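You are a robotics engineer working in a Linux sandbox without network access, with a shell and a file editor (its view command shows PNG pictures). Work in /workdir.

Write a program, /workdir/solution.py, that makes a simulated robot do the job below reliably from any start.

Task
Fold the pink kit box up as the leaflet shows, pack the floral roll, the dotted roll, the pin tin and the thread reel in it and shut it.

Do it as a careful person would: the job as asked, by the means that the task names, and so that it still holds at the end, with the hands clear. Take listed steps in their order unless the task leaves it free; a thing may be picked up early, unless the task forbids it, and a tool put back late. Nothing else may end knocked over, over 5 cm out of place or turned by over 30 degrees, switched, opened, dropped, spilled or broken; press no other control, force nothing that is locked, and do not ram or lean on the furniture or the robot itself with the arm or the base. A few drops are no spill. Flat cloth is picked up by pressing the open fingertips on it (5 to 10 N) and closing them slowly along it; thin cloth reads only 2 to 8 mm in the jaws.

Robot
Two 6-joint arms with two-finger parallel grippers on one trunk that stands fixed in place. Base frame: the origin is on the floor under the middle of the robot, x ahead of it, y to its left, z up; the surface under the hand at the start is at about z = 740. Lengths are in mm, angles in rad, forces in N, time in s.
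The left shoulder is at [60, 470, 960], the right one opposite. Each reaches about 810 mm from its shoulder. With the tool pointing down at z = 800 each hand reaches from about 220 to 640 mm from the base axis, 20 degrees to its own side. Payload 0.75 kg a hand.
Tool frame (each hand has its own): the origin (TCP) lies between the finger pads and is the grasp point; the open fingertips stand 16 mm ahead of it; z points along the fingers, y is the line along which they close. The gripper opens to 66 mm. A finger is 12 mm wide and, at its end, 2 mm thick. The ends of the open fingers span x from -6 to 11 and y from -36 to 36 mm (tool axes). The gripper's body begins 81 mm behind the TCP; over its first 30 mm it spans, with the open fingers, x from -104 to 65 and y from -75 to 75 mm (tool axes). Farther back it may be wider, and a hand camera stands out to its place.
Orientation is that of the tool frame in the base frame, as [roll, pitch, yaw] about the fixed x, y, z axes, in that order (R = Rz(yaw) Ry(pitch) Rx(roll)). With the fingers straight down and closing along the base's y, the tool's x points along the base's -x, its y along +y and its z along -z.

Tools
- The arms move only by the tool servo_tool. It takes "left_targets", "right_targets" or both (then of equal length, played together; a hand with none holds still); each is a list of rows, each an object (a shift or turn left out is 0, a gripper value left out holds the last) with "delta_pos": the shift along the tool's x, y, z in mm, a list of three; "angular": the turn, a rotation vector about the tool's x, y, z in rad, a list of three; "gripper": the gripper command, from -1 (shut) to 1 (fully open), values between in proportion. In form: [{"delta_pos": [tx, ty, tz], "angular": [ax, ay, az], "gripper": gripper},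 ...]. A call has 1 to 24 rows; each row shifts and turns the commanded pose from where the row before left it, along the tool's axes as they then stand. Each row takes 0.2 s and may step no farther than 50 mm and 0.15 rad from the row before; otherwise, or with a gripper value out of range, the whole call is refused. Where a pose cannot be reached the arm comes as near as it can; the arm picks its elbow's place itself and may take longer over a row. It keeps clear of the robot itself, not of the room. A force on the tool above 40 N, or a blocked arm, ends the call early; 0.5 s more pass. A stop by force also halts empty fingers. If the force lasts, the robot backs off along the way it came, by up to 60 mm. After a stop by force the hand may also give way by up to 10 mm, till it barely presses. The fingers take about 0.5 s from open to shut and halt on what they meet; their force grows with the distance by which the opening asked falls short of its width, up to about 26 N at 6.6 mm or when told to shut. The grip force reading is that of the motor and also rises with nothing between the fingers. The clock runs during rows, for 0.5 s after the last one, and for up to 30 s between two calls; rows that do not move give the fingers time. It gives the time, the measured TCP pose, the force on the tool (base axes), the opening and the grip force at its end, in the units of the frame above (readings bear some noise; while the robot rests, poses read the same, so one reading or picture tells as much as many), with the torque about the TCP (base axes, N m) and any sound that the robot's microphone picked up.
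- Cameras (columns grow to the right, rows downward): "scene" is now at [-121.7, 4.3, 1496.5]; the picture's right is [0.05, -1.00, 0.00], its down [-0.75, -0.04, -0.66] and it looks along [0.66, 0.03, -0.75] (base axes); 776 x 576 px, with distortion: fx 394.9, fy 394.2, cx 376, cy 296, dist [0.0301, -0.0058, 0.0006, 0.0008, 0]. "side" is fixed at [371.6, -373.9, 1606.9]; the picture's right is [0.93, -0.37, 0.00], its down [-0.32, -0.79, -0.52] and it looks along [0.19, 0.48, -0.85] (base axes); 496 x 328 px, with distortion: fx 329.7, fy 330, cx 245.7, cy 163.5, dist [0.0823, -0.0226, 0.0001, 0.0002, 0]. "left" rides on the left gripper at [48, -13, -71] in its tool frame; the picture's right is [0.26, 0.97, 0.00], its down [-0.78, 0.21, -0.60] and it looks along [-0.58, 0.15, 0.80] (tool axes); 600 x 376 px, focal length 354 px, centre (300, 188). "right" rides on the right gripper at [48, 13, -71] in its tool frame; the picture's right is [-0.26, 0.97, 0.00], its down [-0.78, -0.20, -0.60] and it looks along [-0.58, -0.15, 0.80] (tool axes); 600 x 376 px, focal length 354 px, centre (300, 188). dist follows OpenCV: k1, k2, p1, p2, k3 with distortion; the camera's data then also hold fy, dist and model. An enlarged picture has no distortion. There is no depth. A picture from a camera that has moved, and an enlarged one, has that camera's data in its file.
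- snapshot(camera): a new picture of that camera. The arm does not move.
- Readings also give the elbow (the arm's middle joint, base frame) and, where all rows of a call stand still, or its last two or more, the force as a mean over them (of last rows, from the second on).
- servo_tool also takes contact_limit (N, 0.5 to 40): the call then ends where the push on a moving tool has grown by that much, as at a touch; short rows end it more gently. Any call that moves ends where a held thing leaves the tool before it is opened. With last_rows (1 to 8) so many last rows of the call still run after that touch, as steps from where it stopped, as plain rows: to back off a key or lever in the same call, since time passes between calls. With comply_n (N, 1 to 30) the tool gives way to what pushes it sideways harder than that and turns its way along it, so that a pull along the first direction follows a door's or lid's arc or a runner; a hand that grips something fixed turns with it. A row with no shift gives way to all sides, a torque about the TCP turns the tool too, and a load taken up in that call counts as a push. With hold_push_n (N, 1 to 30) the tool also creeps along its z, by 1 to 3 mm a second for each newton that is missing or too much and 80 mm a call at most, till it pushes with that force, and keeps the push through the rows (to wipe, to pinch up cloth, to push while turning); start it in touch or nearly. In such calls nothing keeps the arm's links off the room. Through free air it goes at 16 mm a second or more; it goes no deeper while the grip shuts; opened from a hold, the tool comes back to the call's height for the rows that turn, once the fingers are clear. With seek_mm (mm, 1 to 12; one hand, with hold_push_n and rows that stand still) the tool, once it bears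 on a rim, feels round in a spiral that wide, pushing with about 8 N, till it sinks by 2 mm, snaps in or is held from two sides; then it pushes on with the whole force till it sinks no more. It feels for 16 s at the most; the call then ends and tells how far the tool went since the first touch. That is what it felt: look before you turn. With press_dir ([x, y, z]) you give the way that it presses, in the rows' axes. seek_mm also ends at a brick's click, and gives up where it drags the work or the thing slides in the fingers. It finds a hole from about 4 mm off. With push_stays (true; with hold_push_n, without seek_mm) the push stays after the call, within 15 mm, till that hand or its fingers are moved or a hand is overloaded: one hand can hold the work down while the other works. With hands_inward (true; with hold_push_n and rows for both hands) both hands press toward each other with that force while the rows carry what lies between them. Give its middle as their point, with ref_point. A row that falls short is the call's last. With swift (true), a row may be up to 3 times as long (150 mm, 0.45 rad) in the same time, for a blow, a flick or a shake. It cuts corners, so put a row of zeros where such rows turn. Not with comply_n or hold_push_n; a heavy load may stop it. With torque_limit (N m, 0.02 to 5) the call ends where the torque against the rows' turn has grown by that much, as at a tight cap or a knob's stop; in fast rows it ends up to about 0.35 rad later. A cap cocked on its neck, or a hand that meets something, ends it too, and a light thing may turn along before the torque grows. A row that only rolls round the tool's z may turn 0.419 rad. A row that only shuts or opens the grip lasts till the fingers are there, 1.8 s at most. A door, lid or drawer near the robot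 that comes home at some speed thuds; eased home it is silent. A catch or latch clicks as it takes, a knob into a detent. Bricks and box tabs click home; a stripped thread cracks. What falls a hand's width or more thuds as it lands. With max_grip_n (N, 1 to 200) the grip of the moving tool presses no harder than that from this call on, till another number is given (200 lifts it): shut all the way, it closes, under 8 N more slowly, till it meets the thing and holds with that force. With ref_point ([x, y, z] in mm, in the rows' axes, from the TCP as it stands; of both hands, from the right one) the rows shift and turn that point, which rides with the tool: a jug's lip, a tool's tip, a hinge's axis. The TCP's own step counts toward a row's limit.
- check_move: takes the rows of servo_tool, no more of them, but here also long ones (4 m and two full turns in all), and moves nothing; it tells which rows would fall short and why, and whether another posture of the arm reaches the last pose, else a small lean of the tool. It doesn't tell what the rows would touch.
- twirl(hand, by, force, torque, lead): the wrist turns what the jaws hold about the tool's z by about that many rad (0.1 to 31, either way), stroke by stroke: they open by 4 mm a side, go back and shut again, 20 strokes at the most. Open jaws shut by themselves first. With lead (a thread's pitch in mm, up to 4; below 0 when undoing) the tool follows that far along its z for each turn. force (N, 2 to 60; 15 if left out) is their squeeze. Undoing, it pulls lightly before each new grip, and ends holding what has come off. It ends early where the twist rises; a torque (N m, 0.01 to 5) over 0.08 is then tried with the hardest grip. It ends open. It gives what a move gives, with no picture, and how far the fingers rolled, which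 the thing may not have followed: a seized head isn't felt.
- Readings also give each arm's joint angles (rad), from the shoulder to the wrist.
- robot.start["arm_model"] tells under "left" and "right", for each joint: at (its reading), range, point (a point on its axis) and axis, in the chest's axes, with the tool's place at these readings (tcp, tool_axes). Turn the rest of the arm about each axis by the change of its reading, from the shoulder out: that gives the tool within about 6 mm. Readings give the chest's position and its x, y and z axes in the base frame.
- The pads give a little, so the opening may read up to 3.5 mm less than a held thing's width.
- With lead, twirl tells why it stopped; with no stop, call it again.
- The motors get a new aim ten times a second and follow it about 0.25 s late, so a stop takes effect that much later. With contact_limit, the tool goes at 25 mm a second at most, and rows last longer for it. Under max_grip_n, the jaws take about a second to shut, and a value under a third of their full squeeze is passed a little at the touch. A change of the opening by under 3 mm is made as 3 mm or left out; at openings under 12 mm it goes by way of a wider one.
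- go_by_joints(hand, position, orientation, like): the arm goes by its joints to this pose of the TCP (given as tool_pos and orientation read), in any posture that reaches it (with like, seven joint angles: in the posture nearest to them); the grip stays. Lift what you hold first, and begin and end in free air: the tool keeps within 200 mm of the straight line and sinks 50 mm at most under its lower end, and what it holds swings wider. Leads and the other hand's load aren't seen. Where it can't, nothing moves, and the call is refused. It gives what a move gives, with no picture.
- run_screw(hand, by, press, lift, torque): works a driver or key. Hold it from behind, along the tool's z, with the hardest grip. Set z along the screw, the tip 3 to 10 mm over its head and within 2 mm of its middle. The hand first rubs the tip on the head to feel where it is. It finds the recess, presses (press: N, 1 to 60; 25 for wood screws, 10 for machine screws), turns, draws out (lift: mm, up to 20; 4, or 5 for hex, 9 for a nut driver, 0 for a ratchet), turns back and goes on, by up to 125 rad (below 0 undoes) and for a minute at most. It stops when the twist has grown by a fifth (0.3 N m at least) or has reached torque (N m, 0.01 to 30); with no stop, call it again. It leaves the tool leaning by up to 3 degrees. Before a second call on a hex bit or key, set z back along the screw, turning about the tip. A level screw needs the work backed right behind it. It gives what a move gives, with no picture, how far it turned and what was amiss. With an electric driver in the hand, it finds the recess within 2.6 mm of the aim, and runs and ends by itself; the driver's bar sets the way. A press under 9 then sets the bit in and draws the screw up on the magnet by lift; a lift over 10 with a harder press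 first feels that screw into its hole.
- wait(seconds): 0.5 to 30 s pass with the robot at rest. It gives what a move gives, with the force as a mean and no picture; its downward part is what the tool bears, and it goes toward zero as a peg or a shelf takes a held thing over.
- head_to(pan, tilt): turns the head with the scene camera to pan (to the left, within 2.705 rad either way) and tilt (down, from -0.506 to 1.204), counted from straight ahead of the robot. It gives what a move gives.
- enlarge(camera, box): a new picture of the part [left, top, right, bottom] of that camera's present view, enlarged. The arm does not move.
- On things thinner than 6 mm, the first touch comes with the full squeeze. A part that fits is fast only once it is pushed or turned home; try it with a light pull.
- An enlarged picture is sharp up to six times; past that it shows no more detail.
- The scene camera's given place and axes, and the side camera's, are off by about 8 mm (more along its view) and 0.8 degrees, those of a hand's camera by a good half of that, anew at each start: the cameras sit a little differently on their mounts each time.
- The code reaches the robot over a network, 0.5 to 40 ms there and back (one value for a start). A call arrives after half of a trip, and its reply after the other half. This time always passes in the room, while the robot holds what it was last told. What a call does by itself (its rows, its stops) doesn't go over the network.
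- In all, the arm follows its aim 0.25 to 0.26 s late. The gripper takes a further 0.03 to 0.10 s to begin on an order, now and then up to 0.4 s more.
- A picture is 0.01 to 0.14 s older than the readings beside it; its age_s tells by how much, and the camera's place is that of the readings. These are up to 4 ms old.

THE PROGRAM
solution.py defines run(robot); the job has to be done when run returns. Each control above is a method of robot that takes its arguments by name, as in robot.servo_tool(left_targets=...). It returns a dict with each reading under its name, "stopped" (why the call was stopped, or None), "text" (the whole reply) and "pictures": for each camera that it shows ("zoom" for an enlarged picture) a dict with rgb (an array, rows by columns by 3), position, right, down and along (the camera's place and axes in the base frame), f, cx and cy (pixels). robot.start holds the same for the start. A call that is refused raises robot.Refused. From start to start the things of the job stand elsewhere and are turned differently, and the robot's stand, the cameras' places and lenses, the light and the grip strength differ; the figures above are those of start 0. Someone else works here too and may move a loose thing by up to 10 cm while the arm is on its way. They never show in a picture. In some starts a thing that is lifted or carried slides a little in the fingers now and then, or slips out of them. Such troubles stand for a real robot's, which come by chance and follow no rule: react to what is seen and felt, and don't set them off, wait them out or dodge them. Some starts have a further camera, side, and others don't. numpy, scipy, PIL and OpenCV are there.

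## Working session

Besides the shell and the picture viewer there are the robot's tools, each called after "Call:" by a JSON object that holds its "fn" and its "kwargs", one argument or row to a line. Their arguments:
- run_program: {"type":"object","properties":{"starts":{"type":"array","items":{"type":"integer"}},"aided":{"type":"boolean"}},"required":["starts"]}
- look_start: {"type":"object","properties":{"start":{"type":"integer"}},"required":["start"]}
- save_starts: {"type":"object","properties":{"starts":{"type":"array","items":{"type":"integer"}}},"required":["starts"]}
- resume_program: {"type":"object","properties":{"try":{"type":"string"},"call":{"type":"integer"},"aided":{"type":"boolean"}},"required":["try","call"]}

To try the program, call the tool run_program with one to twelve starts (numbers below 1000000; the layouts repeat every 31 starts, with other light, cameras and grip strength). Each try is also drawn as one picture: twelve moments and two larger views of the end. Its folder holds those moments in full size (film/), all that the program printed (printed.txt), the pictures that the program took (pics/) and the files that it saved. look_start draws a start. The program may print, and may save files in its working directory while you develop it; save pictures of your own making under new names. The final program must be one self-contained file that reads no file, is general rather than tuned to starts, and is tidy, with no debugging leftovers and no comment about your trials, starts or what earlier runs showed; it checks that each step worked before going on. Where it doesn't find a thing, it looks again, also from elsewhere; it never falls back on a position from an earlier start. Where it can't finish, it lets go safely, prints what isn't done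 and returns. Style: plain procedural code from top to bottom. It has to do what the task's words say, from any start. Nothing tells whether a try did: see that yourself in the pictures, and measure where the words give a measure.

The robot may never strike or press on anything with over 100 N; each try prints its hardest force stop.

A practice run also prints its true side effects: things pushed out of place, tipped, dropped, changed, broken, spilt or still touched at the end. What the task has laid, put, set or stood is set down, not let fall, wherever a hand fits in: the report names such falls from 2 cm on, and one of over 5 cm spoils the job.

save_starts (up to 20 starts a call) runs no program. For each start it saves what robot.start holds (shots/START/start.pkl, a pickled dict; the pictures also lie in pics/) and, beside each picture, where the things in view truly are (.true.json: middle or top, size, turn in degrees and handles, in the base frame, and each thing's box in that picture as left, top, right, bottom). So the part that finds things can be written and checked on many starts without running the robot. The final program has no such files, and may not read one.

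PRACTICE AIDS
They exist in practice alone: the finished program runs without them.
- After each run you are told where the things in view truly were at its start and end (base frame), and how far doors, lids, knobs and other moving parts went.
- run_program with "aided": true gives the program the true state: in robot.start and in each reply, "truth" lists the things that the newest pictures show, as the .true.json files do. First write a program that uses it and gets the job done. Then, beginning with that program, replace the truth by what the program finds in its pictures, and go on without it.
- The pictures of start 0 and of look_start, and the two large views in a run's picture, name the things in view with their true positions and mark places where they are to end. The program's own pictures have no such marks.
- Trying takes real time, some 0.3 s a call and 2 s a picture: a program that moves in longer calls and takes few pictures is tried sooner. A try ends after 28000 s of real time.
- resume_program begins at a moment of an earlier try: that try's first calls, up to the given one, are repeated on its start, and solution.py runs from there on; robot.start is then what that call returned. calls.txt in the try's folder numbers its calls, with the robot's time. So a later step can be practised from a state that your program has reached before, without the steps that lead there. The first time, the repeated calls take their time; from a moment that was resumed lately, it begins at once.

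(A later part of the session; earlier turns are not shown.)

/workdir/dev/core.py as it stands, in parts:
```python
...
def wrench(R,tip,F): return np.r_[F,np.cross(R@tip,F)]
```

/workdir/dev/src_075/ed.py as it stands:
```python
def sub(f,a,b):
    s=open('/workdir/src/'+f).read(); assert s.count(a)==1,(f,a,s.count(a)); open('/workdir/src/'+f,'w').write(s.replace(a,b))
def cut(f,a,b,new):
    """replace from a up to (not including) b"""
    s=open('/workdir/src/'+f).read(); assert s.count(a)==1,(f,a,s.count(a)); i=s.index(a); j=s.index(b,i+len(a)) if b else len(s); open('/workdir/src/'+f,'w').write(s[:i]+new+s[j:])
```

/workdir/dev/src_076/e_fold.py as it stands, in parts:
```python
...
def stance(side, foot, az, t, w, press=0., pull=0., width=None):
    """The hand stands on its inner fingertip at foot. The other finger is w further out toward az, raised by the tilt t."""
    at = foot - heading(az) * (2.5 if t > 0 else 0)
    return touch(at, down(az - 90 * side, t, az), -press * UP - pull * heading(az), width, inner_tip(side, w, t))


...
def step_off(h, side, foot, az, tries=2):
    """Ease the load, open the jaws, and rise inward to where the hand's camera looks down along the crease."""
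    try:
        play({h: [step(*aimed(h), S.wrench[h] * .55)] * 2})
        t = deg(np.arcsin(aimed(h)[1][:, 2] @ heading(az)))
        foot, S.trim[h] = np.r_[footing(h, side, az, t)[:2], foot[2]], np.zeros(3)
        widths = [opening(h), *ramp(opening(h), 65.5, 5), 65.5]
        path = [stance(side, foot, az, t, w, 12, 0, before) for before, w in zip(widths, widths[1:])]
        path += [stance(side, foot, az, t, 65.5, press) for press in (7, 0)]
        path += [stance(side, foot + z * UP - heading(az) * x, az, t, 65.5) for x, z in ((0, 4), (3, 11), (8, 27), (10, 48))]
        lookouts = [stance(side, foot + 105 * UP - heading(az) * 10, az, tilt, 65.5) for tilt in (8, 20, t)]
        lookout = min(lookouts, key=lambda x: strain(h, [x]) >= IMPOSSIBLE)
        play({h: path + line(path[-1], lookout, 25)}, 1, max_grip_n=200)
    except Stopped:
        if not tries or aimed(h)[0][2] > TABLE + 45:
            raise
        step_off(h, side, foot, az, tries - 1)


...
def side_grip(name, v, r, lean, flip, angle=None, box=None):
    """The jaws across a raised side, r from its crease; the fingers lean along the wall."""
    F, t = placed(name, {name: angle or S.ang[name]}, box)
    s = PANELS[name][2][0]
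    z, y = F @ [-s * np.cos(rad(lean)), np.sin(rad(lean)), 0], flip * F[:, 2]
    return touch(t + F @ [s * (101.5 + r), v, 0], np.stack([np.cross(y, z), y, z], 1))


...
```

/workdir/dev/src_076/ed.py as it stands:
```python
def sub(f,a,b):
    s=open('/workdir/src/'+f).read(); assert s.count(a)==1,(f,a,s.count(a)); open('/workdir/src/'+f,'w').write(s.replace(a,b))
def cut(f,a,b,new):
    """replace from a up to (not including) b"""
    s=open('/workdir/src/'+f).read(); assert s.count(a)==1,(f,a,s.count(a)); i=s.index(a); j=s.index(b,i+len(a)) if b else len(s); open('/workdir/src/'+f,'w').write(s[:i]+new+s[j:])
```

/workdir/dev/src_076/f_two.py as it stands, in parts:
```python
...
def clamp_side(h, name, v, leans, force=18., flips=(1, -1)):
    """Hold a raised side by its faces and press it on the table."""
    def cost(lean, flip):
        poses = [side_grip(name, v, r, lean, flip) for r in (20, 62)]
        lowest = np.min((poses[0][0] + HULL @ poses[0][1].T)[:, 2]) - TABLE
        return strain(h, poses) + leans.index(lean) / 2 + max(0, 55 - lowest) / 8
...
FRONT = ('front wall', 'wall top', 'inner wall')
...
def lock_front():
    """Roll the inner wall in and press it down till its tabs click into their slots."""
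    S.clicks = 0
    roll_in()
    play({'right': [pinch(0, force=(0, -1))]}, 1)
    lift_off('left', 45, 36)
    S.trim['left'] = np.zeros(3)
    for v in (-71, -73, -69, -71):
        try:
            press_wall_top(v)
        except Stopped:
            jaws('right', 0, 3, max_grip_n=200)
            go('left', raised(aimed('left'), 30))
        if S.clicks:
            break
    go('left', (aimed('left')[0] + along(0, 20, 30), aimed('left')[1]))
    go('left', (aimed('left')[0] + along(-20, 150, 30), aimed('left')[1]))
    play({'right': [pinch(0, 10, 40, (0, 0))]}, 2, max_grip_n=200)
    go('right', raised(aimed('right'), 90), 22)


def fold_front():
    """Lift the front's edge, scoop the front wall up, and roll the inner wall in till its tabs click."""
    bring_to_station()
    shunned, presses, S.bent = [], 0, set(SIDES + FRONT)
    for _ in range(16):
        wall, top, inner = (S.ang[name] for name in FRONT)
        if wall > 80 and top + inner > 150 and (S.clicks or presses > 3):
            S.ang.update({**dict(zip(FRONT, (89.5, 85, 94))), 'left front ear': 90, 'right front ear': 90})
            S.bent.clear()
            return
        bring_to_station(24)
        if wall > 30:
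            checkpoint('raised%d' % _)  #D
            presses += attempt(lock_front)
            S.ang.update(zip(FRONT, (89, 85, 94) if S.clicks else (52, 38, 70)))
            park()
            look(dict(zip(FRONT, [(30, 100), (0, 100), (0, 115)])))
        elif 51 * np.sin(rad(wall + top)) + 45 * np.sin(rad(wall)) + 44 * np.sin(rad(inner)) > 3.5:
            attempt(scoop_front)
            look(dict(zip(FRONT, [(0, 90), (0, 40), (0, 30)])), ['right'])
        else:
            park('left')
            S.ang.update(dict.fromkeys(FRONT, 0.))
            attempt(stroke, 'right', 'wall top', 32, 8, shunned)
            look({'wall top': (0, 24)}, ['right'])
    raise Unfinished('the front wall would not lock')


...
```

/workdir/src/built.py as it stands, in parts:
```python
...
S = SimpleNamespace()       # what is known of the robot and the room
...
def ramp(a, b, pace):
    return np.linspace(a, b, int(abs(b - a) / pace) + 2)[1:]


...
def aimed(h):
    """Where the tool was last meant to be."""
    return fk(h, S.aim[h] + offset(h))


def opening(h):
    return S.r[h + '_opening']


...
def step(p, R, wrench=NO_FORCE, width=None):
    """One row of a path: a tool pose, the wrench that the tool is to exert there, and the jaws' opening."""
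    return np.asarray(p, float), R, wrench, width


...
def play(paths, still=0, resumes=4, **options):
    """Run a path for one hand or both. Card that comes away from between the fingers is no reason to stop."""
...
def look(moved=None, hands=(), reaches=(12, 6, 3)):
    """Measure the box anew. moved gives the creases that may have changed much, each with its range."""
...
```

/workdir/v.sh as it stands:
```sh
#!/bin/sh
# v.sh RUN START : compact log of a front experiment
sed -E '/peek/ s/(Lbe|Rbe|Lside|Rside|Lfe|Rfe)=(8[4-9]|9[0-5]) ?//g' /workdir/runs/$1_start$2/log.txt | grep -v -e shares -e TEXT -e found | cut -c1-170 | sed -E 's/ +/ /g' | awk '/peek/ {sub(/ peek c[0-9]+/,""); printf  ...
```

```bash
cd /workdir/src; cat > /tmp/e.py <<'EOF'
from ed import *
sub('e_fold.py', """        play({h: [step(*aimed(h), S.wrench[h] * .55)] * 2})
        t = deg""", """        play({h: [step(*aimed(h), S.wrench[h] * .4)] * 2})
        t = deg""")
sub('e_fold.py', """        widths = [opening(h), *ramp(opening(h), 65.5, 5), 65.5]
        path = [stance(side, foot, az, t, w, 12, 0, before) for before, w in zip(widths, widths[1:])]
        path += [stance(side, foot, az, t, 65.5, press) for press in (7, 0)]
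""", """        widths = [opening(h)] * 2 + [*ramp(opening(h), 65.5, 5), 65.5, 65.5]
        path = [stance(side, foot, az, t, w, 5, 0, before) for before, w in zip(widths, widths[2:])]
        path += [stance(side, foot, az, t, 65.5, press, 0, 65.5) for press in (3, 0)]
""")
sub('f_two.py', """    def cost(lean, flip):
        poses = [side_grip(name, v, r, lean, flip) for r in (20, 62)]
""", """    S.ang[name] = max(S.ang[name], min(S.ang[name] + 12, 84))
    def cost(lean, flip):
        poses = [side_grip(name, v, r, lean, flip) for r in (20, 62)]
""")
EOF
PYTHONPATH=. python3 /tmp/e.py; cd /workdir; ./v.sh 076 68 | head -120
```

```text
 c7 t6 box 344 281 -66.4 (+7 -7 -0)
 c10 t14 box 340 286 -66.1 (+3 -2 -0)
 c13 t18 box 335 287 -65.9 (-2 -1 +0)
 c17 t25 box 331 286 -65.8 (-6 -2 +0)
 c20 t28 box 331 286 -65.8 (-6 -2 +0)
 c25 t41 box 331 285 -65.8 (-6 -3 +0)
 c28 t45 box 331 285 -65.8 (-6 -3 +0)
 fingers left 0.1712584956868544
 c34 t61 box 331 285 -65.9 (-6 -3 +0)
 c38 t70 box 332 287 -65.7 (-5 -1 +0)
 c41 t74 box 333 288 -65.5 (-4 +0 +0)
 c44 t79 box 333 289 -65.6 (-4 +1 +0)
 fingers right 0.35118113492514513
room 252.0 -345.0 (np.float64(706.0), np.float64(24.0), np.float64(498.0))
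== survey done: call 45, clock 83, real 119 | 
stroke right side from 0 goal 137 cost 1.2 at 0
 grazing -2.1
 bears 27
 bite 58.6 | t-2.4 w59.2 g9 l5 z25 I(-0.9 -0.4) foot 0.9
 lift | t16.0 w57.4 g12 l10 z19 I(-1.2 -0.4) foot 0.9
 top 53.3 | t42.3 w42.5 g0 l7 z21 I(-0.5 -0.6) foot 0.9  => Rside=6
 c60 t107 box 333 290 -65.5 (-4 +2 +0) Rside=8(6)
stroke right side from 8 goal 137 cost 1.3 at -1
 bears 26
 bite 58.5 | t-2.1 w59.6 g8 l8 z28 I(-1.6 -0.4) foot 1.0
 lift | t16.8 w57.4 g12 l9 z21 I(-1.6 -0.7) foot 1.0
 top 52.1 | t43.2 w47.4 g8 l10 z23 I(-0.1 -0.5) foot 1.0  => Rside=62
STOP stopped in row 2 (left hand): the held thing left the tool; the commanded pose is now the measured one
 c76 t133 box 326 304 -66.7 (-4 +2 +0) Rside=29(30)
stroke right side from 29 goal 137 cost 1.2 at 0
 bears 27
 bite 58.1 | t-2.1 w57.4 g5 l4 z29 I(-0.9 -0.4) foot 0.8
 top 41.5 | t43.0 w34.4 g0 l6 z21 I(-0.6 -0.7) foot 0.8  => Rside=104
 c88 t153 box 324 306 -66.8 (-4 +2 +0) Rside=54(55)
stroke right side from 54 goal 137 cost 1.3 at 0
 bears 28
 bite 48.1 | t-2.6 w43.7 g3 l1 z33 I(-0.7 -0.0) foot 0.5
 top 18.2 | t43.5 w12.9 g8 l4 z21 I(2.5 0.2) foot 0.5  => Rbe=-12 Rfe=-12 Rside=140
 c101 t184 box 324 306 -66.8 (-4 +2 +0) Rside=82(83)
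== side1 done: call 101, clock 184, real 326 | Rside=82
stroke left side from 0 goal 137 cost 1.3 at 0
 grazing -2.0
 bears 30
 bite 58.6 | t-2.3 w57.7 g5 l6 z28 I(-1.0 0.0) foot 0.1
 lift | t16.7 w55.9 g12 l9 z26 I(-1.2 -0.3) foot 0.1
 top 52.4 | t43.1 w41.8 g0 l5 z20 I(-1.2 -0.4) foot 0.1  => Lside=20 Rside=83
 c115 t206 box 324 305 -66.9 (-4 +1 +0) Lside=22(20)
stroke left side from 22 goal 137 cost 1.3 at 0
STOP stopped in row 4 (left hand): the force on the tool passed its limit at 45 N (the readings are from after the stop); the commanded pose is now the measured one
FAILED stroke stopped in row 4 (left hand): the force on the tool passed its limit at 45 N (the readings are from after the stop); the commanded pose is now the measured 
 c125 t218 box 323 305 -66.9 (-4 +1 +0) Lside=22(20)
stroke left side from 22 goal 137 cost 1.5 at 1
 bears 30
 bite 58.2 | t-1.6 w55.5 g9 l3 z20 I(0.9 -0.2) foot 0.6
 top 46.2 | t43.8 w42.5 g8 l6 z25 I(2.4 -0.5) foot 0.6  => Lfe=-22 Lside=81 Rside=83
STOP stopped in row 2 (left hand): the held thing left the tool; the commanded pose is now the measured one
 c139 t240 box 322 297 -69.6 (-5 +1 +0) Lside=74(74) Lfe=-0(-17!)
== side2 done: call 139, clock 240, real 434 | Lside=74 Rside=82
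shift thread reel right cost 1.8 az 60 lean (0, 0) to [ 290. -180. 90.]
 grip 31.1
 let go at 31.1 [-0.5 -1. -1.4]
shift pin tin right cost 2.9 az 352 lean (0, 0) to [ 350. -240. 90.]
 grip 39.2
 let go at 39.2 [-1.1 -0.3 -1. ]
shift floral roll right cost 3.5 az 50 lean (15, 0) to [ 490. -200. 90.]
 grip 35.1
 let go at 35.1 [-1.5 -1.6 -0.7]
shift dotted roll right cost 4.6 az 75 lean (20, 0) to [ 570. -200. 90.]
 grip 35.1
 let go at 35.1 [-0.4 -1.7 0.9]
slide cost 4.4 right side 45 -20 1 18 [363.5 171.7 -0.6] [400. 60. 0.]
 card 1.9 [-0.1 -0.2 -0.6]
 c190 t345 box 399 62 -0.5 (-1 +1 +0) Lside=40 Rside=80(81)
stroke left side from 40 goal 137 cost 1.4 at 1
 bears 23
 bite 56.4 | t-1.8 w51.4 g2 l1 z27 I(1.2 -0.1) foot 1.0
 top 18.2 | t43.3 w11.5 g12 l-0 z32 I(2.0 0.1) foot 1.0  => Lbe=-13 Lfe=-15 Lside=140 Rside=81
STOP stopped in row 1 (left hand): the held thing left the tool; the commanded pose is now the measured one
 c207 t387 box 398 62 -0.5 (-2 +1 +0) Lside=82(82) Lfe=-0(-7!)
== side2 done: call 207, clock 387, real 709 | Lside=82 Rside=81
== side2 done: call 207, clock 387, real 709 | Lside=82 Rside=81
== fold_sides done: call 209, clock 393, real 717 | Lside=82 Rside=81
 c213 t400 box 398 62 -0.5 (-2 +1 +0) Lfe=-0(-7!)
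 c216 t405 box 399 63 -0.5 (-1 +2 +1) Lfe=-0(-7!)
 c219 t409 box 400 63 -0.4 (-0 +2 +1) Lfe=-0(-7!)
 c222 t415 box 399 63 -0.5 (-1 +2 +1) Lfe=-0(-7!)
clamp left side cost 0.7 24 -1
 card 1.9 [2.5 1.5 1.4]
ear left back ear goal 145 cost 1.0 lean 30  => Lbe=155 Lfe=-7 Lside=81
 c235 t451 box 403 63 -0.4 (-0 +1 +1) Lfe=-0(-7!) Lbe=91(92)
clamp right side cost 3.6 42 1
 card 1.9 [ 0.6 0.4 -0.5]
ear right back ear goal 148 cost 0.5 lean 20  => Rbe=154 Rside=80
 c248 t485 box 404 63 -0.0 (-0 +2 +1) Rbe=92(92)
clamp right side cost 2.0 -32 -1
 card 1.9 [ 0.2 0.2 -0.7]
ear right front ear goal 139 cost 2.8 lean 30  => Lfe=-7 Rfe=141 Rside=79
 c262 t525 box 404 63 0.1 (-1 +2 +1) Rfe=83(84)
clamp left side cost 1.6 -25 1
 card 1.9 [ 2.8 -0.4 1.5]
ear left front ear goal 139 cost 3.8 lean 30  => Lfe=146 Lside=79 Rside=79
 c275 t559 box 407 64 0.8 (-1 +1 +1) Lfe=87(87)
== fold_ears done: call 276, clock 564, real 1102 | Lside=78 Lfe=87 Lbe=92 Rside=78 Rfe=83 Rbe=91
stroke wall top from 0 goal 32 cost 2.9 at 2
 grazing -2.4
 bears 23
 bite 58.6 | t-2.1 w54.4 g5 l6 z28 I(3.2 -0.3) foot 1.0
 lift | t16.6 w53.3 g12 l13 z29 I(2.7 -0.4) foot 1.0
 top 53.4 | t26.1 w52.2 g10 l13 z28 I(2.5 -0.6) foot 1.0  => inner=21 Lside=80 Rside=79 top=14
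 c292 t598 box 408 68 -0.2 (-1 +2 +1) top=7(0!) inner=0(7!)  => front=90 inner=9 Lside=80 Rside=79 top=3
 c303 t628 box 408 69 -0.3 (-1 +2 +1) front=48(50) top=11(1!) inner=2(9!)
== raised2 done: call 303, clock 628, real 1225 | front=48 top=11 inner=2 Lside=79 Lfe=87 Lbe=92 Rside=78 Rfe=83 Rbe=92
clamp right side cost 2.7 -28 1
 card 1.9 [ 0.1 -0.9 0.3]
STOP stopped in row 14 (right hand): the held thing left the tool; the commanded pose is now the measured one
 rolled w25.2 g1 F [-0.4 -3.2 4.6] off [ 0.2 -1.7 -5.7] tip [-37.9 -66.9 13.3]  => front=89 inner=88 top=72
 pinched w8.5 g22 F [1.7 2.5 0.1] off [-2.5 7.1 -1.6] tip [-40.5 -67.3 13.5]  => front=90 inner=112 top=68
 c324 t666 box 406 71 -0.9 (-0 +2 +1) Lfe=87(90!) Rfe=83(90!)
 pressed w0.0 g26 F [ 5.2 -2.3 31.4] off [-2.8 -1.4 2.9] tip [ 77. -72.4 51.9]  => front=90 inner=111 top=69
```

```bash
cd /workdir; ./v.sh 076 68 | sed -n '121,260p' | cut -c1-170
```

```text
 rocked w8.9 g22 F [-3.2 -7.9 5.9] off [ 2.2 -0.4 -1.6] tip [-35.9 -73.9 12.9]  => front=90 inner=108 top=72
 eased w8.5 g21 F [1.5 3.1 3.4] off [ 2.1 -0. -2.5] tip [-35.9 -73.7 12.5]  => front=90 inner=106 top=74
 HEARD click, click
 rocked w8.9 g23 F [-2.1 -6.9 5.3] off [ 2.2 -0.4 -2.5] tip [-35.9 -73.8 12. ]  => front=90 inner=100 top=80
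 eased w8.5 g21 F [2.1 4. 2.7] off [ 2. 0.4 -3.1] tip [-36. -73.3 11.9]  => front=90 inner=100 top=80
 done w0.0 g26 F [-5.2 5.8 26.8] off [-3. -0.6 0.3] tip [ 76.8 -71.5 49.2]  => front=90 inner=84 top=95
 c345 t688 box 408 77 -1.3 (-0 +2 +1) front=88(89) top=33(95!) inner=113 Lfe=87(90!)
== raised3 done: call 345, clock 688, real 1369 | front=88 top=33 inner=113 Lside=89 Lfe=87 Lbe=92 Rside=91 Rfe=83 Rbe=92
clamp right side cost 1.8 -28 1
 card 1.9 [ 1.9 -0.9 1.3]
 rolled w23.3 g0 F [-3.1 -5.9 1.6] off [-1.6 -7. -9.9] tip [-39.7 -72.4 9. ]  => front=89 inner=84 top=95
 pinched w8.9 g18 F [4.3 9.8 0.1] off [2. 7.2 3.5] tip [-36.1 -66.9 18.7]  => front=90 inner=88 top=93
 c362 t719 box 405 78 -1.7 (-1 +2 +0) top=66(93!) inner=114(88!) Lfe=87(90!) Rfe=83(90!)
 pressed w0.0 g26 F [ 2.6 0.3 25.9] off [-0.3 0.6 -0.1] tip [ 79.5 -70.4 48.8]  => front=90 inner=88 top=93
 rocked w8.9 g33 F [-1.5 -5.2 6.1] off [ 5.9 -0.4 3.5] tip [-32.1 -73.6 18.1]  => front=90 inner=86 top=94
 eased w9.2 g5 F [3.3 5.1 3.1] off [5.6 0. 2.2] tip [-32.3 -73.3 17.3]  => front=90 inner=86 top=95
 rocked w8.9 g33 F [-2.1 -6.7 4.8] off [ 6.1 -0.4 2.4] tip [-32. -73.6 17. ]  => front=90 inner=86 top=95
 eased w9.2 g6 F [3.4 6.4 2.9] off [5.7 0. 1.5] tip [-32.2 -73.3 16.6]  => front=90 inner=86 top=95
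 rocked w8.9 g33 F [ 0.6 -4.8 2.6] off [ 6. -0.4 1.4] tip [-32.1 -73.6 16. ]  => front=90 inner=86 top=95
 eased w9.2 g6 F [3. 7. 1.4] off [ 5.8 -0.3 0.3] tip [-32.1 -73.6 15.4]  => front=90 inner=86 top=95
 rocked w8.9 g33 F [-1.2 -4.7 2.9] off [ 5.9 -0.5 0.4] tip [-32.1 -73.6 15. ]  => front=90 inner=86 top=95
 eased w9.2 g6 F [ 4.6 7.2 -0.3] off [ 5.6 -0.3 -0.3] tip [-32.3 -73.6 14.8]  => front=90 inner=86 top=95
 rocked w8.9 g33 F [-0.1 -3.2 0.6] off [ 5.7 -0.8 0.1] tip [-32.3 -73.9 14.7]  => front=90 inner=86 top=95
 eased w9.2 g6 F [ 4. 8.4 -0.2] off [ 5.6 -0.9 -1. ] tip [-32.3 -74.3 14.1]  => front=90 inner=86 top=95
 done w0.0 g26 F [ 4.2 -0.4 27.5] off [-0.4 0.3 -0.4] tip [ 79.5 -70.6 48.6]  => front=90 inner=86 top=95
 c392 t745 box 403 76 -1.2 (-1 +2 +1) top=66(94!) inner=114(86!) Lfe=87(90!) Rfe=83(90!)
 pressed w0.0 g25 F [ 4.3 -0.8 28.4] off [-0.2 0.8 0.4] tip [ 79.7 -72.1 49.3]  => front=90 inner=86 top=94
 rocked w8.9 g33 F [-0.3 -4.1 -0.4] off [ 5.5 -1.2 -0.5] tip [-32.5 -74.4 14.1]  => front=90 inner=86 top=95
 eased w9.2 g6 F [5.1 9.1 0.3] off [ 5.1 -1.3 -1.5] tip [-32.9 -74.7 13.6]  => front=90 inner=86 top=95
 rocked w8.9 g33 F [ 0.5 -5.2 0.9] off [ 5.1 -2.2 -1.1] tip [-32.9 -75.5 13.4]  => front=90 inner=86 top=95
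 eased w9.2 g5 F [3.8 6.2 0.5] off [ 4.9 -2.3 -1.9] tip [-33.1 -75.8 13.1]  => front=90 inner=86 top=95
 rocked w8.9 g33 F [-0.1 -5.8 0.4] off [ 5. -2.6 -1.8] tip [-33. -75.9 12.7]  => front=90 inner=86 top=95
 eased w9.2 g6 F [ 4.4 6.3 -0.7] off [ 4.9 -2.4 -2.6] tip [-33.1 -75.9 12.4]  => front=90 inner=86 top=95
 rocked w8.9 g33 F [-0.7 -3.9 0.4] off [ 5.2 -2.8 -2.2] tip [-32.9 -76.1 12.3]  => front=90 inner=86 top=95
 eased w9.2 g6 F [4. 7. 0.1] off [ 4.9 -2.8 -3.1] tip [-33.1 -76.3 11.9]  => front=90 inner=86 top=95
 rocked w8.9 g34 F [-0.6 -4.7 1.1] off [ 4.9 -2.9 -2.6] tip [-33.1 -76.2 11.9]  => front=90 inner=86 top=95
 eased w9.2 g7 F [5.6 8. 0.3] off [ 4.7 -2.8 -3.5] tip [-33.3 -76.3 11.5]  => front=90 inner=86 top=95
 done w0.0 g26 F [ 0.4 3.2 24.3] off [-0.6 -0.2 0.8] tip [ 79.3 -73.1 49.8]  => front=90 inner=86 top=95
 c422 t770 box 400 73 -0.4 (-1 +2 +1) top=66(94!) inner=114(86!) Lfe=87(90!) Rfe=83(90!)
 pressed w0.0 g25 F [-2.6 4.9 24.8] off [-0.6 -0.2 -0.6] tip [ 79.3 -69.1 48.4]  => front=90 inner=86 top=94
 rocked w8.5 g33 F [ 1.9 -3.7 0. ] off [ 4.6 -2.1 -2.7] tip [-33.5 -75.5 11.8]  => front=90 inner=86 top=94
 eased w9.2 g6 F [ 4.3 7. -0.6] off [ 4.3 -2.5 -3.6] tip [-33.7 -76.1 11.5]  => front=90 inner=86 top=94
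 rocked w8.5 g33 F [ 0.6 -5.3 -0.3] off [ 4.2 -3.1 -2.8] tip [-33.8 -76.5 11.7]  => front=90 inner=86 top=94
 eased w9.2 g6 F [ 4.4 6.4 -0.6] off [ 4.1 -2.6 -3.7] tip [-33.9 -76.2 11.4]  => front=90 inner=86 top=94
 rocked w8.9 g33 F [ 0.4 -3.9 0.4] off [ 4.1 -3.1 -3.1] tip [-34. -76.6 11.4]  => front=90 inner=86 top=94
 eased w9.2 g6 F [ 4.2 8.7 -0.3] off [ 3.9 -2.9 -4.1] tip [-34.2 -76.5 11. ]  => front=90 inner=87 top=94
 rocked w8.9 g33 F [ 1.3 -2.6 -0.9] off [ 4. -3.5 -3.3] tip [-34.2 -77. 11.2]  => front=90 inner=87 top=94
 eased w9.2 g5 F [3.8 8.2 0.7] off [ 4. -3. -4.1] tip [-34.1 -76.7 11. ]  => front=90 inner=87 top=94
 rocked w8.5 g33 F [-0.8 -5.5 -0.3] off [ 3.8 -3.5 -3.4] tip [-34.3 -76.9 11.1]  => front=90 inner=86 top=94
 eased w9.2 g7 F [ 4.2 6.5 -0.6] off [ 3.6 -3.2 -4.1] tip [-34.5 -76.9 11. ]  => front=90 inner=86 top=94
 done w0.0 g25 F [-0.6 1.9 23.6] off [-1.5 -0.5 -0.6] tip [ 78.4 -69.4 48.3]  => front=90 inner=86 top=94
 c452 t795 box 396 70 0.7 (-0 +2 +1) top=66(94!) inner=114(87!) Lfe=87(90!) Rfe=83(90!)
 pressed w0.0 g26 F [ 5.4 -1.7 30.3] off [0.1 0.2 0.1] tip [ 80.1 -70.7 49.1]  => front=90 inner=87 top=94
 rocked w8.9 g33 F [ 0.3 -4.3 0.4] off [ 3.9 -3.1 -3.4] tip [-34.3 -76.6 11.1]  => front=90 inner=86 top=95
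 eased w9.2 g5 F [ 3.5 5.5 -0.2] off [ 3.7 -3.9 -4.3] tip [-34.4 -77.6 10.8]  => front=90 inner=86 top=95
 rocked w8.9 g33 F [-1.7 -4.6 -0.9] off [ 3.9 -3.9 -3.1] tip [-34.3 -77.5 11.4]  => front=90 inner=86 top=95
 eased w9.2 g6 F [3.8 7. 0. ] off [ 3.5 -3.8 -4.2] tip [-34.6 -77.5 10.9]  => front=90 inner=86 top=95
 rocked w8.9 g34 F [-0.2 -2.8 0.8] off [ 3.6 -4.1 -3.3] tip [-34.6 -77.6 11.2]  => front=90 inner=86 top=95
 eased w9.2 g6 F [3.6 6.4 0. ] off [ 3.2 -3.9 -4.3] tip [-34.9 -77.6 10.8]  => front=90 inner=86 top=95
 rocked w8.9 g32 F [-0.2 -5.3 -0.9] off [ 3.4 -4.4 -3.4] tip [-34.8 -77.9 11.1]  => front=90 inner=86 top=95
 eased w9.2 g6 F [5. 6.8 0.2] off [ 3.4 -4.2 -4.3] tip [-34.7 -77.9 10.8]  => front=90 inner=86 top=95
 rocked w8.9 g34 F [ 0.4 -4.1 0.5] off [ 3.4 -4.5 -3.8] tip [-34.8 -78. 10.7]  => front=90 inner=86 top=95
 eased w9.2 g5 F [ 4. 5.8 -0.2] off [ 3.1 -4.3 -4.5] tip [-35. -78. 10.6]  => front=90 inner=86 top=95
 done w0.0 g26 F [ 0.8 2.8 27. ] off [-0.3 -1.2 0.1] tip [ 79.7 -72.2 49.1]  => front=90 inner=86 top=95
 c485 t827 box 392 67 1.9 (-1 +2 +1) front=88(89) top=54(92!) inner=114 Lfe=87(90!)
== raised4 done: call 485, clock 827, real 1797 | front=88 top=54 inner=114 Lside=89 Lfe=87 Lbe=92 Rside=91 Rfe=83 Rbe=92
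clamp right side cost 1.8 -28 1
 card 1.9 [ 3.3 -0.9 1. ]
 rolled w24.1 g0 F [-1.3 -5.8 2.1] off [-1.7 -7. -7.3] tip [-40.1 -72.3 11.7]  => front=89 inner=87 top=92
 pinched w8.9 g33 F [3.1 6.8 0.1] off [1. 7.5 4.6] tip [-36.6 -66.7 19.8]  => front=89 inner=89 top=92
 c502 t858 box 388 69 1.6 (-1 +2 +1) top=66(92!) inner=114(89!) Lfe=87(90!) Rfe=83(90!)
 pressed w0.0 g26 F [ 0.6 0.6 25.3] off [-1.6 1.1 -0.1] tip [ 78.3 -69.7 48.8]  => front=90 inner=89 top=92
 rocked w8.9 g32 F [-1.1 -7.4 6.4] off [ 5.2 -0.2 5. ] tip [-32.8 -73.7 19.5]  => front=90 inner=87 top=94
 eased w9.2 g7 F [4.5 4.8 3.7] off [5.2 0.2 4.1] tip [-32.7 -73.4 19.2]  => front=90 inner=87 top=94
 rocked w8.5 g33 F [ 1.2 -1.6 3.6] off [ 5.4 -0.4 4.2] tip [-32.5 -73.8 18.7]  => front=90 inner=87 top=94
 eased w9.2 g7 F [3.1 4.4 3.4] off [5.2 0.4 3. ] tip [-32.7 -73.2 18.1]  => front=90 inner=86 top=94
 rocked w8.5 g33 F [ 0. -3.4 3.9] off [ 5.5 -0.3 3.4] tip [-32.5 -73.8 17.9]  => front=90 inner=87 top=94
 eased w9.2 g6 F [4.1 6.7 1.9] off [5.1 0.3 2. ] tip [-32.9 -73.3 17.1]  => front=90 inner=86 top=94
 rocked w8.5 g33 F [-0.3 -5.2 1.3] off [ 5.4 -0.4 2.5] tip [-32.7 -73.9 17. ]  => front=90 inner=86 top=94
 eased w9.2 g6 F [4.5 7.5 0.8] off [5.2 0. 1.3] tip [-32.8 -73.7 16.4]  => front=90 inner=86 top=94
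 rocked w8.5 g33 F [ 0.2 -4.6 1.9] off [ 5. -0.5 1.6] tip [-33.1 -74. 16.1]  => front=90 inner=86 top=94
 eased w9.2 g6 F [4.4 7.5 0.2] off [ 4.9 -0.2 0.7] tip [-33.1 -73.9 15.8]  => front=90 inner=86 top=94
 done w0.0 g26 F [ 0.6 2.1 23.2] off [-2.1 1.3 -0.3] tip [ 77.9 -69.5 48.6]  => front=90 inner=86 top=94
 c532 t883 box 386 68 2.0 (-1 +2 +1) top=66(94!) inner=114(86!) Lfe=87(90!) Rfe=83(90!)
 pressed w0.0 g25 F [ 2.8 -1. 25.2] off [-1. 0.5 0.9] tip [ 78.9 -72.4 49.8]  => front=90 inner=86 top=94
 rocked w8.5 g33 F [ 1.2 -3.7 2.1] off [ 5. -0.1 1.2] tip [-33.1 -73.6 15.7]  => front=90 inner=86 top=94
 eased w9.2 g6 F [5.1 9.7 0.2] off [ 4.8 -0.1 0. ] tip [-33.2 -73.7 15.1]  => front=90 inner=86 top=95
 rocked w8.5 g33 F [ 0.8 -2.8 1.1] off [ 5. -0.6 0.6] tip [-33.1 -74.1 15.1]  => front=90 inner=86 top=94
 eased w9.2 g6 F [5.4 7.4 0.5] off [ 4.5 -0.2 -0.5] tip [-33.5 -73.8 14.6]  => front=90 inner=86 top=94
 rocked w8.5 g33 F [ 0.1 -5.1 1.2] off [ 4.7 -0.6 -0.2] tip [-33.3 -74.2 14.3]  => front=90 inner=86 top=94
 eased w9.2 g6 F [ 4.5 8. -0.5] off [ 4.6 -0.2 -1.3] tip [-33.5 -73.8 13.8]  => front=90 inner=86 top=94
 rocked w8.5 g33 F [ 0.1 -3.6 1.3] off [ 4.6 -0.7 -0.7] tip [-33.5 -74.2 13.8]  => front=90 inner=86 top=94
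 eased w9.2 g6 F [5.2 7.8 0.4] off [ 4.5 -0.9 -1.7] tip [-33.5 -74.7 13.4]  => front=90 inner=86 top=94
 rocked w8.5 g33 F [ 0.4 -1.6 0.3] off [ 4.3 -1.6 -1.2] tip [-33.8 -75.2 13.3]  => front=90 inner=86 top=94
 eased w9.2 g7 F [ 5. 8.9 -0.1] off [ 4.2 -1.3 -2.2] tip [-33.9 -75. 12.9]  => front=90 inner=86 top=94
 done w0.0 g26 F [ 1.8 0.1 25.8] off [-1.4 0.1 0.8] tip [ 78.5 -72.8 49.8]  => front=90 inner=86 top=95
 c562 t908 box 384 65 2.7 (-1 +1 +1) top=66(94!) inner=114(86!) Lfe=87(90!) Rfe=83(90!)
 pressed w0.0 g25 F [-0.7 3.5 25.5] off [-0.5 0.6 -0.7] tip [ 79.4 -68.3 48.3]  => front=90 inner=86 top=94
 rocked w8.5 g33 F [ 2.1 -1.8 0. ] off [ 4.4 -0.7 -1. ] tip [-33.7 -74.2 13.5]  => front=90 inner=86 top=94
 eased w9.2 g7 F [ 5.4 8.1 -0.8] off [ 4.1 -0.7 -2.2] tip [-34. -74.4 12.9]  => front=90 inner=86 top=94
 rocked w8.5 g33 F [ 0.1 -2.9 0.4] off [ 4. -1.2 -1.3] tip [-34.1 -74.8 13.2]  => front=90 inner=86 top=94
 eased w9.2 g6 F [4.3 6.6 0.1] off [ 4. -0.7 -2.3] tip [-34.1 -74.5 12.8]  => front=90 inner=86 top=94
 rocked w8.5 g33 F [ 0.6 -3.9 0. ] off [ 4.3 -1.1 -1.6] tip [-33.9 -74.7 12.9]  => front=90 inner=86 top=94
 eased w9.2 g6 F [ 5.2 7.4 -0.1] off [ 3.9 -0.8 -2.6] tip [-34.2 -74.6 12.5]  => front=90 inner=86 top=94
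 rocked w8.5 g33 F [-0.4 -3.9 0.6] off [ 4.1 -1.4 -1.9] tip [-34.1 -75. 12.6]  => front=90 inner=86 top=94
 eased w9.2 g7 F [4.9 8. 0.4] off [ 3.7 -1.1 -2.7] tip [-34.4 -74.9 12.4]  => front=90 inner=86 top=94
 rocked w8.5 g33 F [ 0.1 -4.7 1.7] off [ 3.9 -1.5 -2. ] tip [-34.3 -75.1 12.5]  => front=90 inner=86 top=94
 eased w9.2 g6 F [ 6.2 7.9 -0.4] off [ 3.9 -1.3 -2.8] tip [-34.2 -75.1 12.3]  => front=90 inner=86 top=94
 done w0.0 g26 F [ 2.8 0.1 22.3] off [-1. 0.2 -0.7] tip [ 78.9 -68.7 48.2]  => front=90 inner=86 top=94
 c592 t933 box 381 63 3.4 (-1 +2 +0) top=66(94!) inner=114(86!) Lfe=87(90!) Rfe=83(90!)
 pressed w0.0 g26 F [ 3.4 -1.5 28.5] off [-1.1 -0.6 0.5] tip [ 78.8 -71.5 49.5]  => front=90 inner=86 top=94
 rocked w8.9 g33 F [ 0. -3.5 -0.8] off [ 4.2 -1.6 -2.3] tip [-34.1 -75.2 12.2]  => front=90 inner=86 top=95
 eased w9.2 g6 F [3.3 6.2 0. ] off [ 3.8 -1.5 -3.1] tip [-34.3 -75.4 12. ]  => front=90 inner=86 top=95
 rocked w8.9 g33 F [ 1. -3.1 0.1] off [ 4. -2.1 -2.5] tip [-34.3 -75.7 12. ]  => front=90 inner=86 top=95
 eased w9.2 g6 F [ 3.7 4.6 -0.2] off [ 3.7 -2. -3.5] tip [-34.4 -75.9 11.6]  => front=90 inner=86 top=95
 rocked w8.9 g33 F [-0.1 -2.9 -0.2] off [ 3.8 -2.6 -3.1] tip [-34.5 -76.2 11.4]  => front=90 inner=86 top=95
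 eased w9.2 g6 F [ 5.5 7.7 -0.1] off [ 3.7 -2. -3.8] tip [-34.5 -75.9 11.3]  => front=90 inner=86 top=95
 rocked w8.9 g33 F [ 0.8 -3.4 -0.4] off [ 3.8 -2.4 -3.5] tip [-34.5 -76.1 11.1]  => front=90 inner=86 top=95
 eased w9.2 g6 F [ 4.6 7.1 -0.7] off [ 3.7 -2.2 -4.5] tip [-34.5 -76. 10.6]  => front=90 inner=86 top=95
 rocked w8.9 g33 F [-0.5 -5.5 0.8] off [ 3.8 -2.6 -3.3] tip [-34.5 -76.2 11.1]  => front=90 inner=86 top=95
 eased w9.2 g6 F [ 3.9 6.8 -0.2] off [ 3.4 -2.3 -4.4] tip [-34.8 -76.2 10.6]  => front=90 inner=86 top=95
 done w0.0 g26 F [ 1.3 -0.7 23.6] off [-1.5 -1.4 0.6] tip [ 78.3 -72.2 49.6]  => front=90 inner=86 top=95
 c625 t966 box 378 61 4.4 (-1 +3 +0) front=87(89) top=71(92!) inner=102(87!) Lfe=87(90!)
== raised5 done: call 625, clock 966, real 2212 | front=87 top=71 inner=102 Lside=89 Lfe=87 Lbe=92 Rside=91 Rfe=83 Rbe=92
clamp right side cost 1.9 -28 1
 card 1.9 [ 2.1 -0.2 0.3]
 rolled w23.7 g0 F [-1.3 -5.7 2.8] off [-0.3 -4.3 -6.4] tip [-38.9 -69.5 12.5]  => front=90 inner=87 top=92
 pinched w8.9 g33 F [3.3 4.6 0.6] off [1.9 8.3 5.3] tip [-35.3 -66.1 20.5]  => front=89 inner=89 top=91
 c642 t998 box 374 64 3.8 (-1 +2 +1) top=66(91!) inner=114(89!) Lfe=87(90!) Rfe=83(90!)
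 pressed w0.0 g26 F [-4.8 7.4 29.1] off [-1.7 0.7 -0.4] tip [ 78.2 -70. 48.5]  => front=90 inner=89 top=92
 rocked w8.9 g32 F [-0.4 -7.1 5.7] off [7.1 0. 5.6] tip [-31. -73.8 20.2]  => front=90 inner=87 top=94
 eased w9.2 g7 F [3.6 3.5 3.1] off [7.3 0.3 4.2] tip [-30.7 -73.8 19.3]  => front=90 inner=86 top=94
 rocked w8.9 g33 F [ 0.2 -5.1 3.4] off [ 7.2 -0.4 4.2] tip [-31. -74.2 18.8]  => front=90 inner=86 top=94
 eased w9.2 g6 F [3.8 5. 1.6] off [7.4 0.1 3.2] tip [-30.6 -73.9 18.3]  => front=90 inner=86 top=94
 rocked w8.9 g33 F [-0.2 -5.3 4.6] off [ 7.3 -0.2 3.6] tip [-30.7 -74. 18.2]  => front=90 inner=86 top=95
 eased w9.2 g6 F [3.9 4.5 1.4] off [7.1 0.1 2.4] tip [-30.9 -74. 17.5]  => front=90 inner=86 top=95
 rocked w8.9 g33 F [ 0.1 -4.1 2.3] off [ 7.4 -0.3 2.5] tip [-30.7 -74.1 17.1]  => front=90 inner=86 top=95
 eased w9.2 g5 F [3.3 5.9 0.8] off [7.2 0.2 1.5] tip [-30.8 -73.8 16.6]  => front=90 inner=86 top=95
 rocked w8.9 g33 F [ 2.5 -4.9 1. ] off [ 7.3 -0.3 1.9] tip [-30.9 -74.1 16.5]  => front=90 inner=86 top=95
 eased w9.2 g6 F [ 4.8 5.9 -0.5] off [ 7.1 -0.1 1. ] tip [-31. -74.1 16.1]  => front=90 inner=86 top=95
```

```bash
cd /workdir/src; cat > /tmp/e.py <<'EOF'
from ed import *
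sub('f_two.py', """        if wall > 80 and top + inner > 150 and (S.clicks or presses > 3):
""", """        if wall > 80 and (S.clicks or presses > 3 and top + inner > 150):
""")
sub('f_two.py', """            look(dict(zip(FRONT, [(30, 100), (0, 100), (0, 115)])))
""", """            if S.clicks:
                look({'front wall': (30, 100)})
            if not S.clicks or S.ang['front wall'] <= 80:
                look(dict(zip(FRONT, [(30, 100), (0, 100), (0, 115)])))
""")
EOF
PYTHONPATH=. python3 /tmp/e.py; cat g_lid.py y_run.py; cd /workdir; grep -n "passed its limit" runs/076*/log.txt 2>/dev/null | cut -c1-200; ls; cat s.sh
```

```text
# ---------------------------------------------------------------- the lid

def flap_grip(grip, wall, lid, r=20, width=None):
    """The jaws across the lid's flap, r from its crease."""
    u, lean, flip = grip
    F, t = placed('lid flap', {'back wall': wall, 'lid': lid})
    z, y = F @ [np.sin(rad(lean)), -np.cos(rad(lean)), 0], flip * F[:, 2]
    return touch(t + F @ [u, 264.7 + r, 0], np.stack([np.cross(y, z), y, z], 1), width=width)


def lid_push(wall, lid, r, force, lean):
    """The open left hand's rear fingertip on the outside of the lid, r from its crease."""
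    F, t = placed('lid', {'back wall': wall, 'lid': lid})
    yaw, tip = deg(S.box[2]), TIP + [0, 32.5 + 2.5 * (wall + lid + lean > 180), 0]
    return touch(t + F @ [15, 121.4 + r, -CARD / 2], down(yaw, lean, yaw - 90), force * F[:, 2], 65, tip)


def corner_grip(lid, r=52, lean=None, w=None, force=3.):
    """The left hand's front fingertip on the lid, r from its crease, and its rear one behind the back wall."""
    F, t = placed('lid', {'back wall': 90, 'lid': lid}, np.zeros(3))
    _, v, z = t + F @ [0, 121.4 + r, -CARD / 2] - TABLE * UP
    if lean is None:
        lean, w = azimuth((78 - v, z - 36)), np.hypot(78 - v, z - 36)
    yaw = deg(S.box[2])
    return touch(spot(15, v, z), down(yaw, lean, yaw - 90), force * along(*F[:, 2]), w, TIP - [0, w / 2 + 1, 0])


def front_finger(v, z, lean=58, force=(0, 0)):
    """The right hand in front of the box, its shut fingers pointing at it; their upper edge ends at v, z."""
    yaw = deg(S.box[2])
    return touch(spot(-15, v, z), down(yaw, lean, yaw + 90), along(0, *force), 0, TIP + [0, 2.5, 0])


def hold_front():
    travel('right', front_finger(-58, 60), 130, 0, 1)
    trim('right')
    play({'right': [front_finger(-58, 54)] + [front_finger(-58, 51, force=(0, -f)) for f in (0, 7, 14, 21)]}, 1)


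def lift_lid():
    """Lift the lid by its flap, so that it stays high enough for a finger to get under it."""
    h, way = 'left', through([(S.ang['back wall'], S.ang['lid']), (S.ang['back wall'] + 10, 6), (58, 12)], [4, 4])
    grips = [(u, lean, flip) for u in (-20, 0, 20, -40) for lean in (0, 15, 30) for flip in (1, -1)]
    grip = min(grips, key=lambda g: strain(h, [flap_grip(g, *x) for x in way[::4]]) + g[1] / 20 + abs(g[0]) / 100)
    grip_card(h, flap_grip(grip, *way[0], 55), flap_grip(grip, *way[0]))
    play({h: [flap_grip(grip, *x) for x in way]}, 1)
    call('wait', seconds=4)
    rest = 58 * S.keep - 6, 2
    play({h: [flap_grip(grip, *x) for x in through([way[-1], rest], [6, 6])]})
    play({h: [flap_grip(grip, *rest, r, 40) for r in (20, 20, 20, 35, 55, 75)]})


def swing_lid():
    """Push the lid over from behind, then take its corner with the back wall between the fingers, half shut."""
    h, wall, lid = 'left', S.ang['back wall'], S.ang['lid']
    if wall + lid < 60:
        way = [(wall - 6, lid, 185, 0), (wall - 6, lid, 125, 0), (wall + 10, lid, 125, 2), (75, 12, 125, 2), (90, 20, 125, 2)]
    else:
        way = [(wall - 18, lid, 185, 0), (wall - 12, lid, 125, 0), (90, min(lid, 45), 125, 2)]
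    way += [(90, 45, 120, 2), (90, 46, 56, 3)]
    path = [lid_push(*x, 52) for x in through(way, [5, 5, 15])] + [lid_push(*way[-1], lean) for lean in (48, 44)]
    corner = [corner_grip(*x) for x in through([(46, 118, 38, 65), (52, 80, 30, 65), (60, 52, 23, 65), (60, 52, 36, 65)], [4, 8, 5, 15])]
    travel(h, path[0], 160 if wall + lid < 60 else 290, 65, 1)
    trim(h)
    play({h: path}, 1)
    peek('lid')  #D
    play({h: corner + [corner_grip(60)]}, 1)


def tuck_flap():
    """The right hand comes over the flap and draws it in behind the front wall; the left presses the lid home."""
    h, lag = 'right', np.clip(S.ang['back wall'] + S.ang['lid'] - 150, -8, 10)
    leave = [front_finger(-58, 51, force=(0, -10)), front_finger(-58, 51), front_finger(-75, 58), front_finger(-100, 62)]
    play({h: leave + [front_finger(*x) for x in ((-114, 80, 50), (-112, 110, 40), (-92, 118, 32), (-81, 112, 28))]}, 1)
    trim(h)
    play({'left': [corner_grip(68 - lag)]}, 1)
    peek('lid flap')  #D
    for v, z, force in ((-81, 88, (.5, -1)), (-72, 72, (3, -1)), (-64, 60, (4, -1)), (-63, 53, (5, 0))):
        goal = front_finger(v, z, 28, force)
        play({h: line(aimed(h), goal, 4, goal[2])}, 1)
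        note(h, 'draw')  #D
    for lid, force in ((74, 6), (78, 10)):
        play({'left': [corner_grip(lid - lag, force=force)]}, 2)
        note(h, 'lower')  #D
    play({h: [front_finger(v, z, 28, (f, 0)) for v, z, f in ((-63, 53, 2), (-68, 54, 0), (-82, 60, 0), (-110, 75, 0), (-140, 110, 0))]})
    press_lid()


def press_lid():
    for lid, force in ((82, 10), (86, 10), (90, 14), (90, 19)):
        play({'left': [corner_grip(lid, force=force)]}, 2)
    note('left', 'pressed')  #D
    call('wait', seconds=12)
    play({'left': [corner_grip(90, 52, 10, 65, force) for force in (12, 6, 0)]}, 1)
    lift_off('left', 190)


def close_lid():
    hold_front()
    for _ in range(3):
        if S.ang['back wall'] + S.ang['lid'] < 14:
            lift_lid()
            look({'back wall': (0, 50)}, ['left'])
    checkpoint('lifted')  #D
    swing_lid()
    S.ang.update({'back wall': 90, 'lid': 62})
    look({'lid': (40, 85)})
    checkpoint('half')  #D
    tuck_flap()
    S.ang.update({'back wall': 88, 'lid': 93, 'lid flap': 85})


def shut_lid():
    S.bent |= {'back wall', 'lid', 'lid flap'}
    for _ in range(4):
        attempt(close_lid)
        park(height=260)
        call('wait', seconds=5)
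        look({'lid': (0, 104), 'back wall': (0, 100)}, ['right'])
        if S.ang['back wall'] > 80 and S.ang['back wall'] + S.ang['lid'] > 174:
            return
    raise Unfinished('the lid would not stay shut')


# ---------------------------------------------------------------- the job

def begin(robot):
    S.robot, S.r, S.clicks, S.carrying = robot, robot.start, 0, False
    S.cal, S.knowledge = np.zeros(30), np.diag(DOUBT ** -2.)
    S.box, S.ang, S.bent = np.array([400., 250., 0.]), dict.fromkeys(NAMES, 0.), set()
    S.keep = .6         # the share of a fold that the card keeps when it is let go
    S.leaflet, S.things = (np.inf, 0., 0.), {}
    S.adrift = set()    # the hands whose commanded pose fell short of what they were told
    S.cmd, S.aim, S.way, S.wrench, S.trim, S.seat = {}, {}, {}, {}, {}, {}
    for h in HANDS:
        (p, R), picture = pose(h), robot.start['pictures'][h]
        S.seat[h] = R.T @ (picture['position'] - p), R.T @ axes_of(picture)
    take_over()


STEPS = [(survey, 'finding the box'), (fold_sides, 'raising the sides'), (fold_ears, 'turning the ears in'),
         (fold_front, 'folding the front wall'), (fold_wings, "folding the lid's wings and flap"),
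         (pack, 'packing the things'), (shut_lid, 'shutting the lid')]


def run(robot):
    begin(robot)
    for k, (work, _) in enumerate(STEPS):
        try:
            work()
            checkpoint(work.__name__)  #D
        except (Unfinished, Stopped) as why:
            back_off()
            print('Gave up, as %s. Not done: %s.' % (why, ', '.join(text for _, text in STEPS[k:])))
            return
    print('The box is folded, packed and shut.')


runs/076_start41/log.txt:33:  TEXT c53 stopped in row 8 (left hand): the force on the tool passed its limit at 45 N (the readings are from after the stop); the commanded pose is now the measured one
runs/076_start41/log.txt:34:STOP stopped in row 8 (left hand): the force on the tool passed its limit at 45 N (the readings are from after the stop); the commanded pose is now the measured one
runs/076_start41/log.txt:36:FAILED stroke stopped in row 8 (left hand): the force on the tool passed its limit at 45 N (the readings are from after the stop); the commanded pose is now the measured on
runs/076_start41/log.txt:225:  TEXT c357 stopped in row 7 (left hand): the force on the tool passed its limit at 50 N (the readings are from after the stop); the commanded pose is now the measured one
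runs/076_start41/log.txt:226:STOP stopped in row 7 (left hand): the force on the tool passed its limit at 50 N (the readings are from after the stop); the commanded pose is now the measured one
runs/076_start41/log.txt:227:FAILED stroke stopped in row 7 (left hand): the force on the tool passed its limit at 50 N (the readings are from after the stop); the commanded pose is now the measured o
runs/076_start43/log.txt:213:  TEXT c339 stopped in row 5 (left hand): the force on the tool passed its limit at 45 N (the readings are from after the stop); the commanded pose is now the measured one
runs/076_start43/log.txt:214:STOP stopped in row 5 (left hand): the force on the tool passed its limit at 45 N (the readings are from after the stop); the commanded pose is now the measured one
runs/076_start43/log.txt:216:FAILED fold_over stopped in row 5 (left hand): the force on the tool passed its limit at 45 N (the readings are from after the stop); the commanded pose is now the measure
runs/076_start68/log.txt:72:  TEXT c119 stopped in row 4 (left hand): the force on the tool passed its limit at 45 N (the readings are from after the stop); the commanded pose is now the measured one
runs/076_start68/log.txt:73:STOP stopped in row 4 (left hand): the force on the tool passed its limit at 45 N (the readings are from after the stop); the commanded pose is now the measured one
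runs/076_start68/log.txt:75:FAILED stroke stopped in row 4 (left hand): the force on the tool passed its limit at 45 N (the readings are from after the stop); the commanded pose is now the measured on
dev
geo.py
lg.sh
m.png
pics
rect.py
runs
s.sh
shots
solution.py
src
start0
summ.py
v.sh
#!/bin/sh
# s.sh RUN : compact trouble summary
for d in /workdir/runs/$1_start*; do
  echo "## $(basename $d) $(head -c 110 $d/printed.txt | head -1)"
  grep '^==' $d/log.txt | grep -E 'survey|fold_sides|fold_ears|fold_front|fold_wings|pack|shut' | sed -E 's/== (fold_)?([a-z_]+) done: call [0-9]+, clock ([0-9]+).*/\2 \3/' | tr '\n' ' '; echo
  grep -n -e '^STOP' -e '^FAILED' -e ASTRAY -e REFUSED -e 'LOOK FAILED' -e Traceback -e Error $d/log.txt | grep -v -e 'held thing' -e 'FAILED.*stopped in' | sed -E 's/the force on the tool passed its limit at//; s/\(the readings.*//' | cut -c1-100 | head -${2:-8}
done
```

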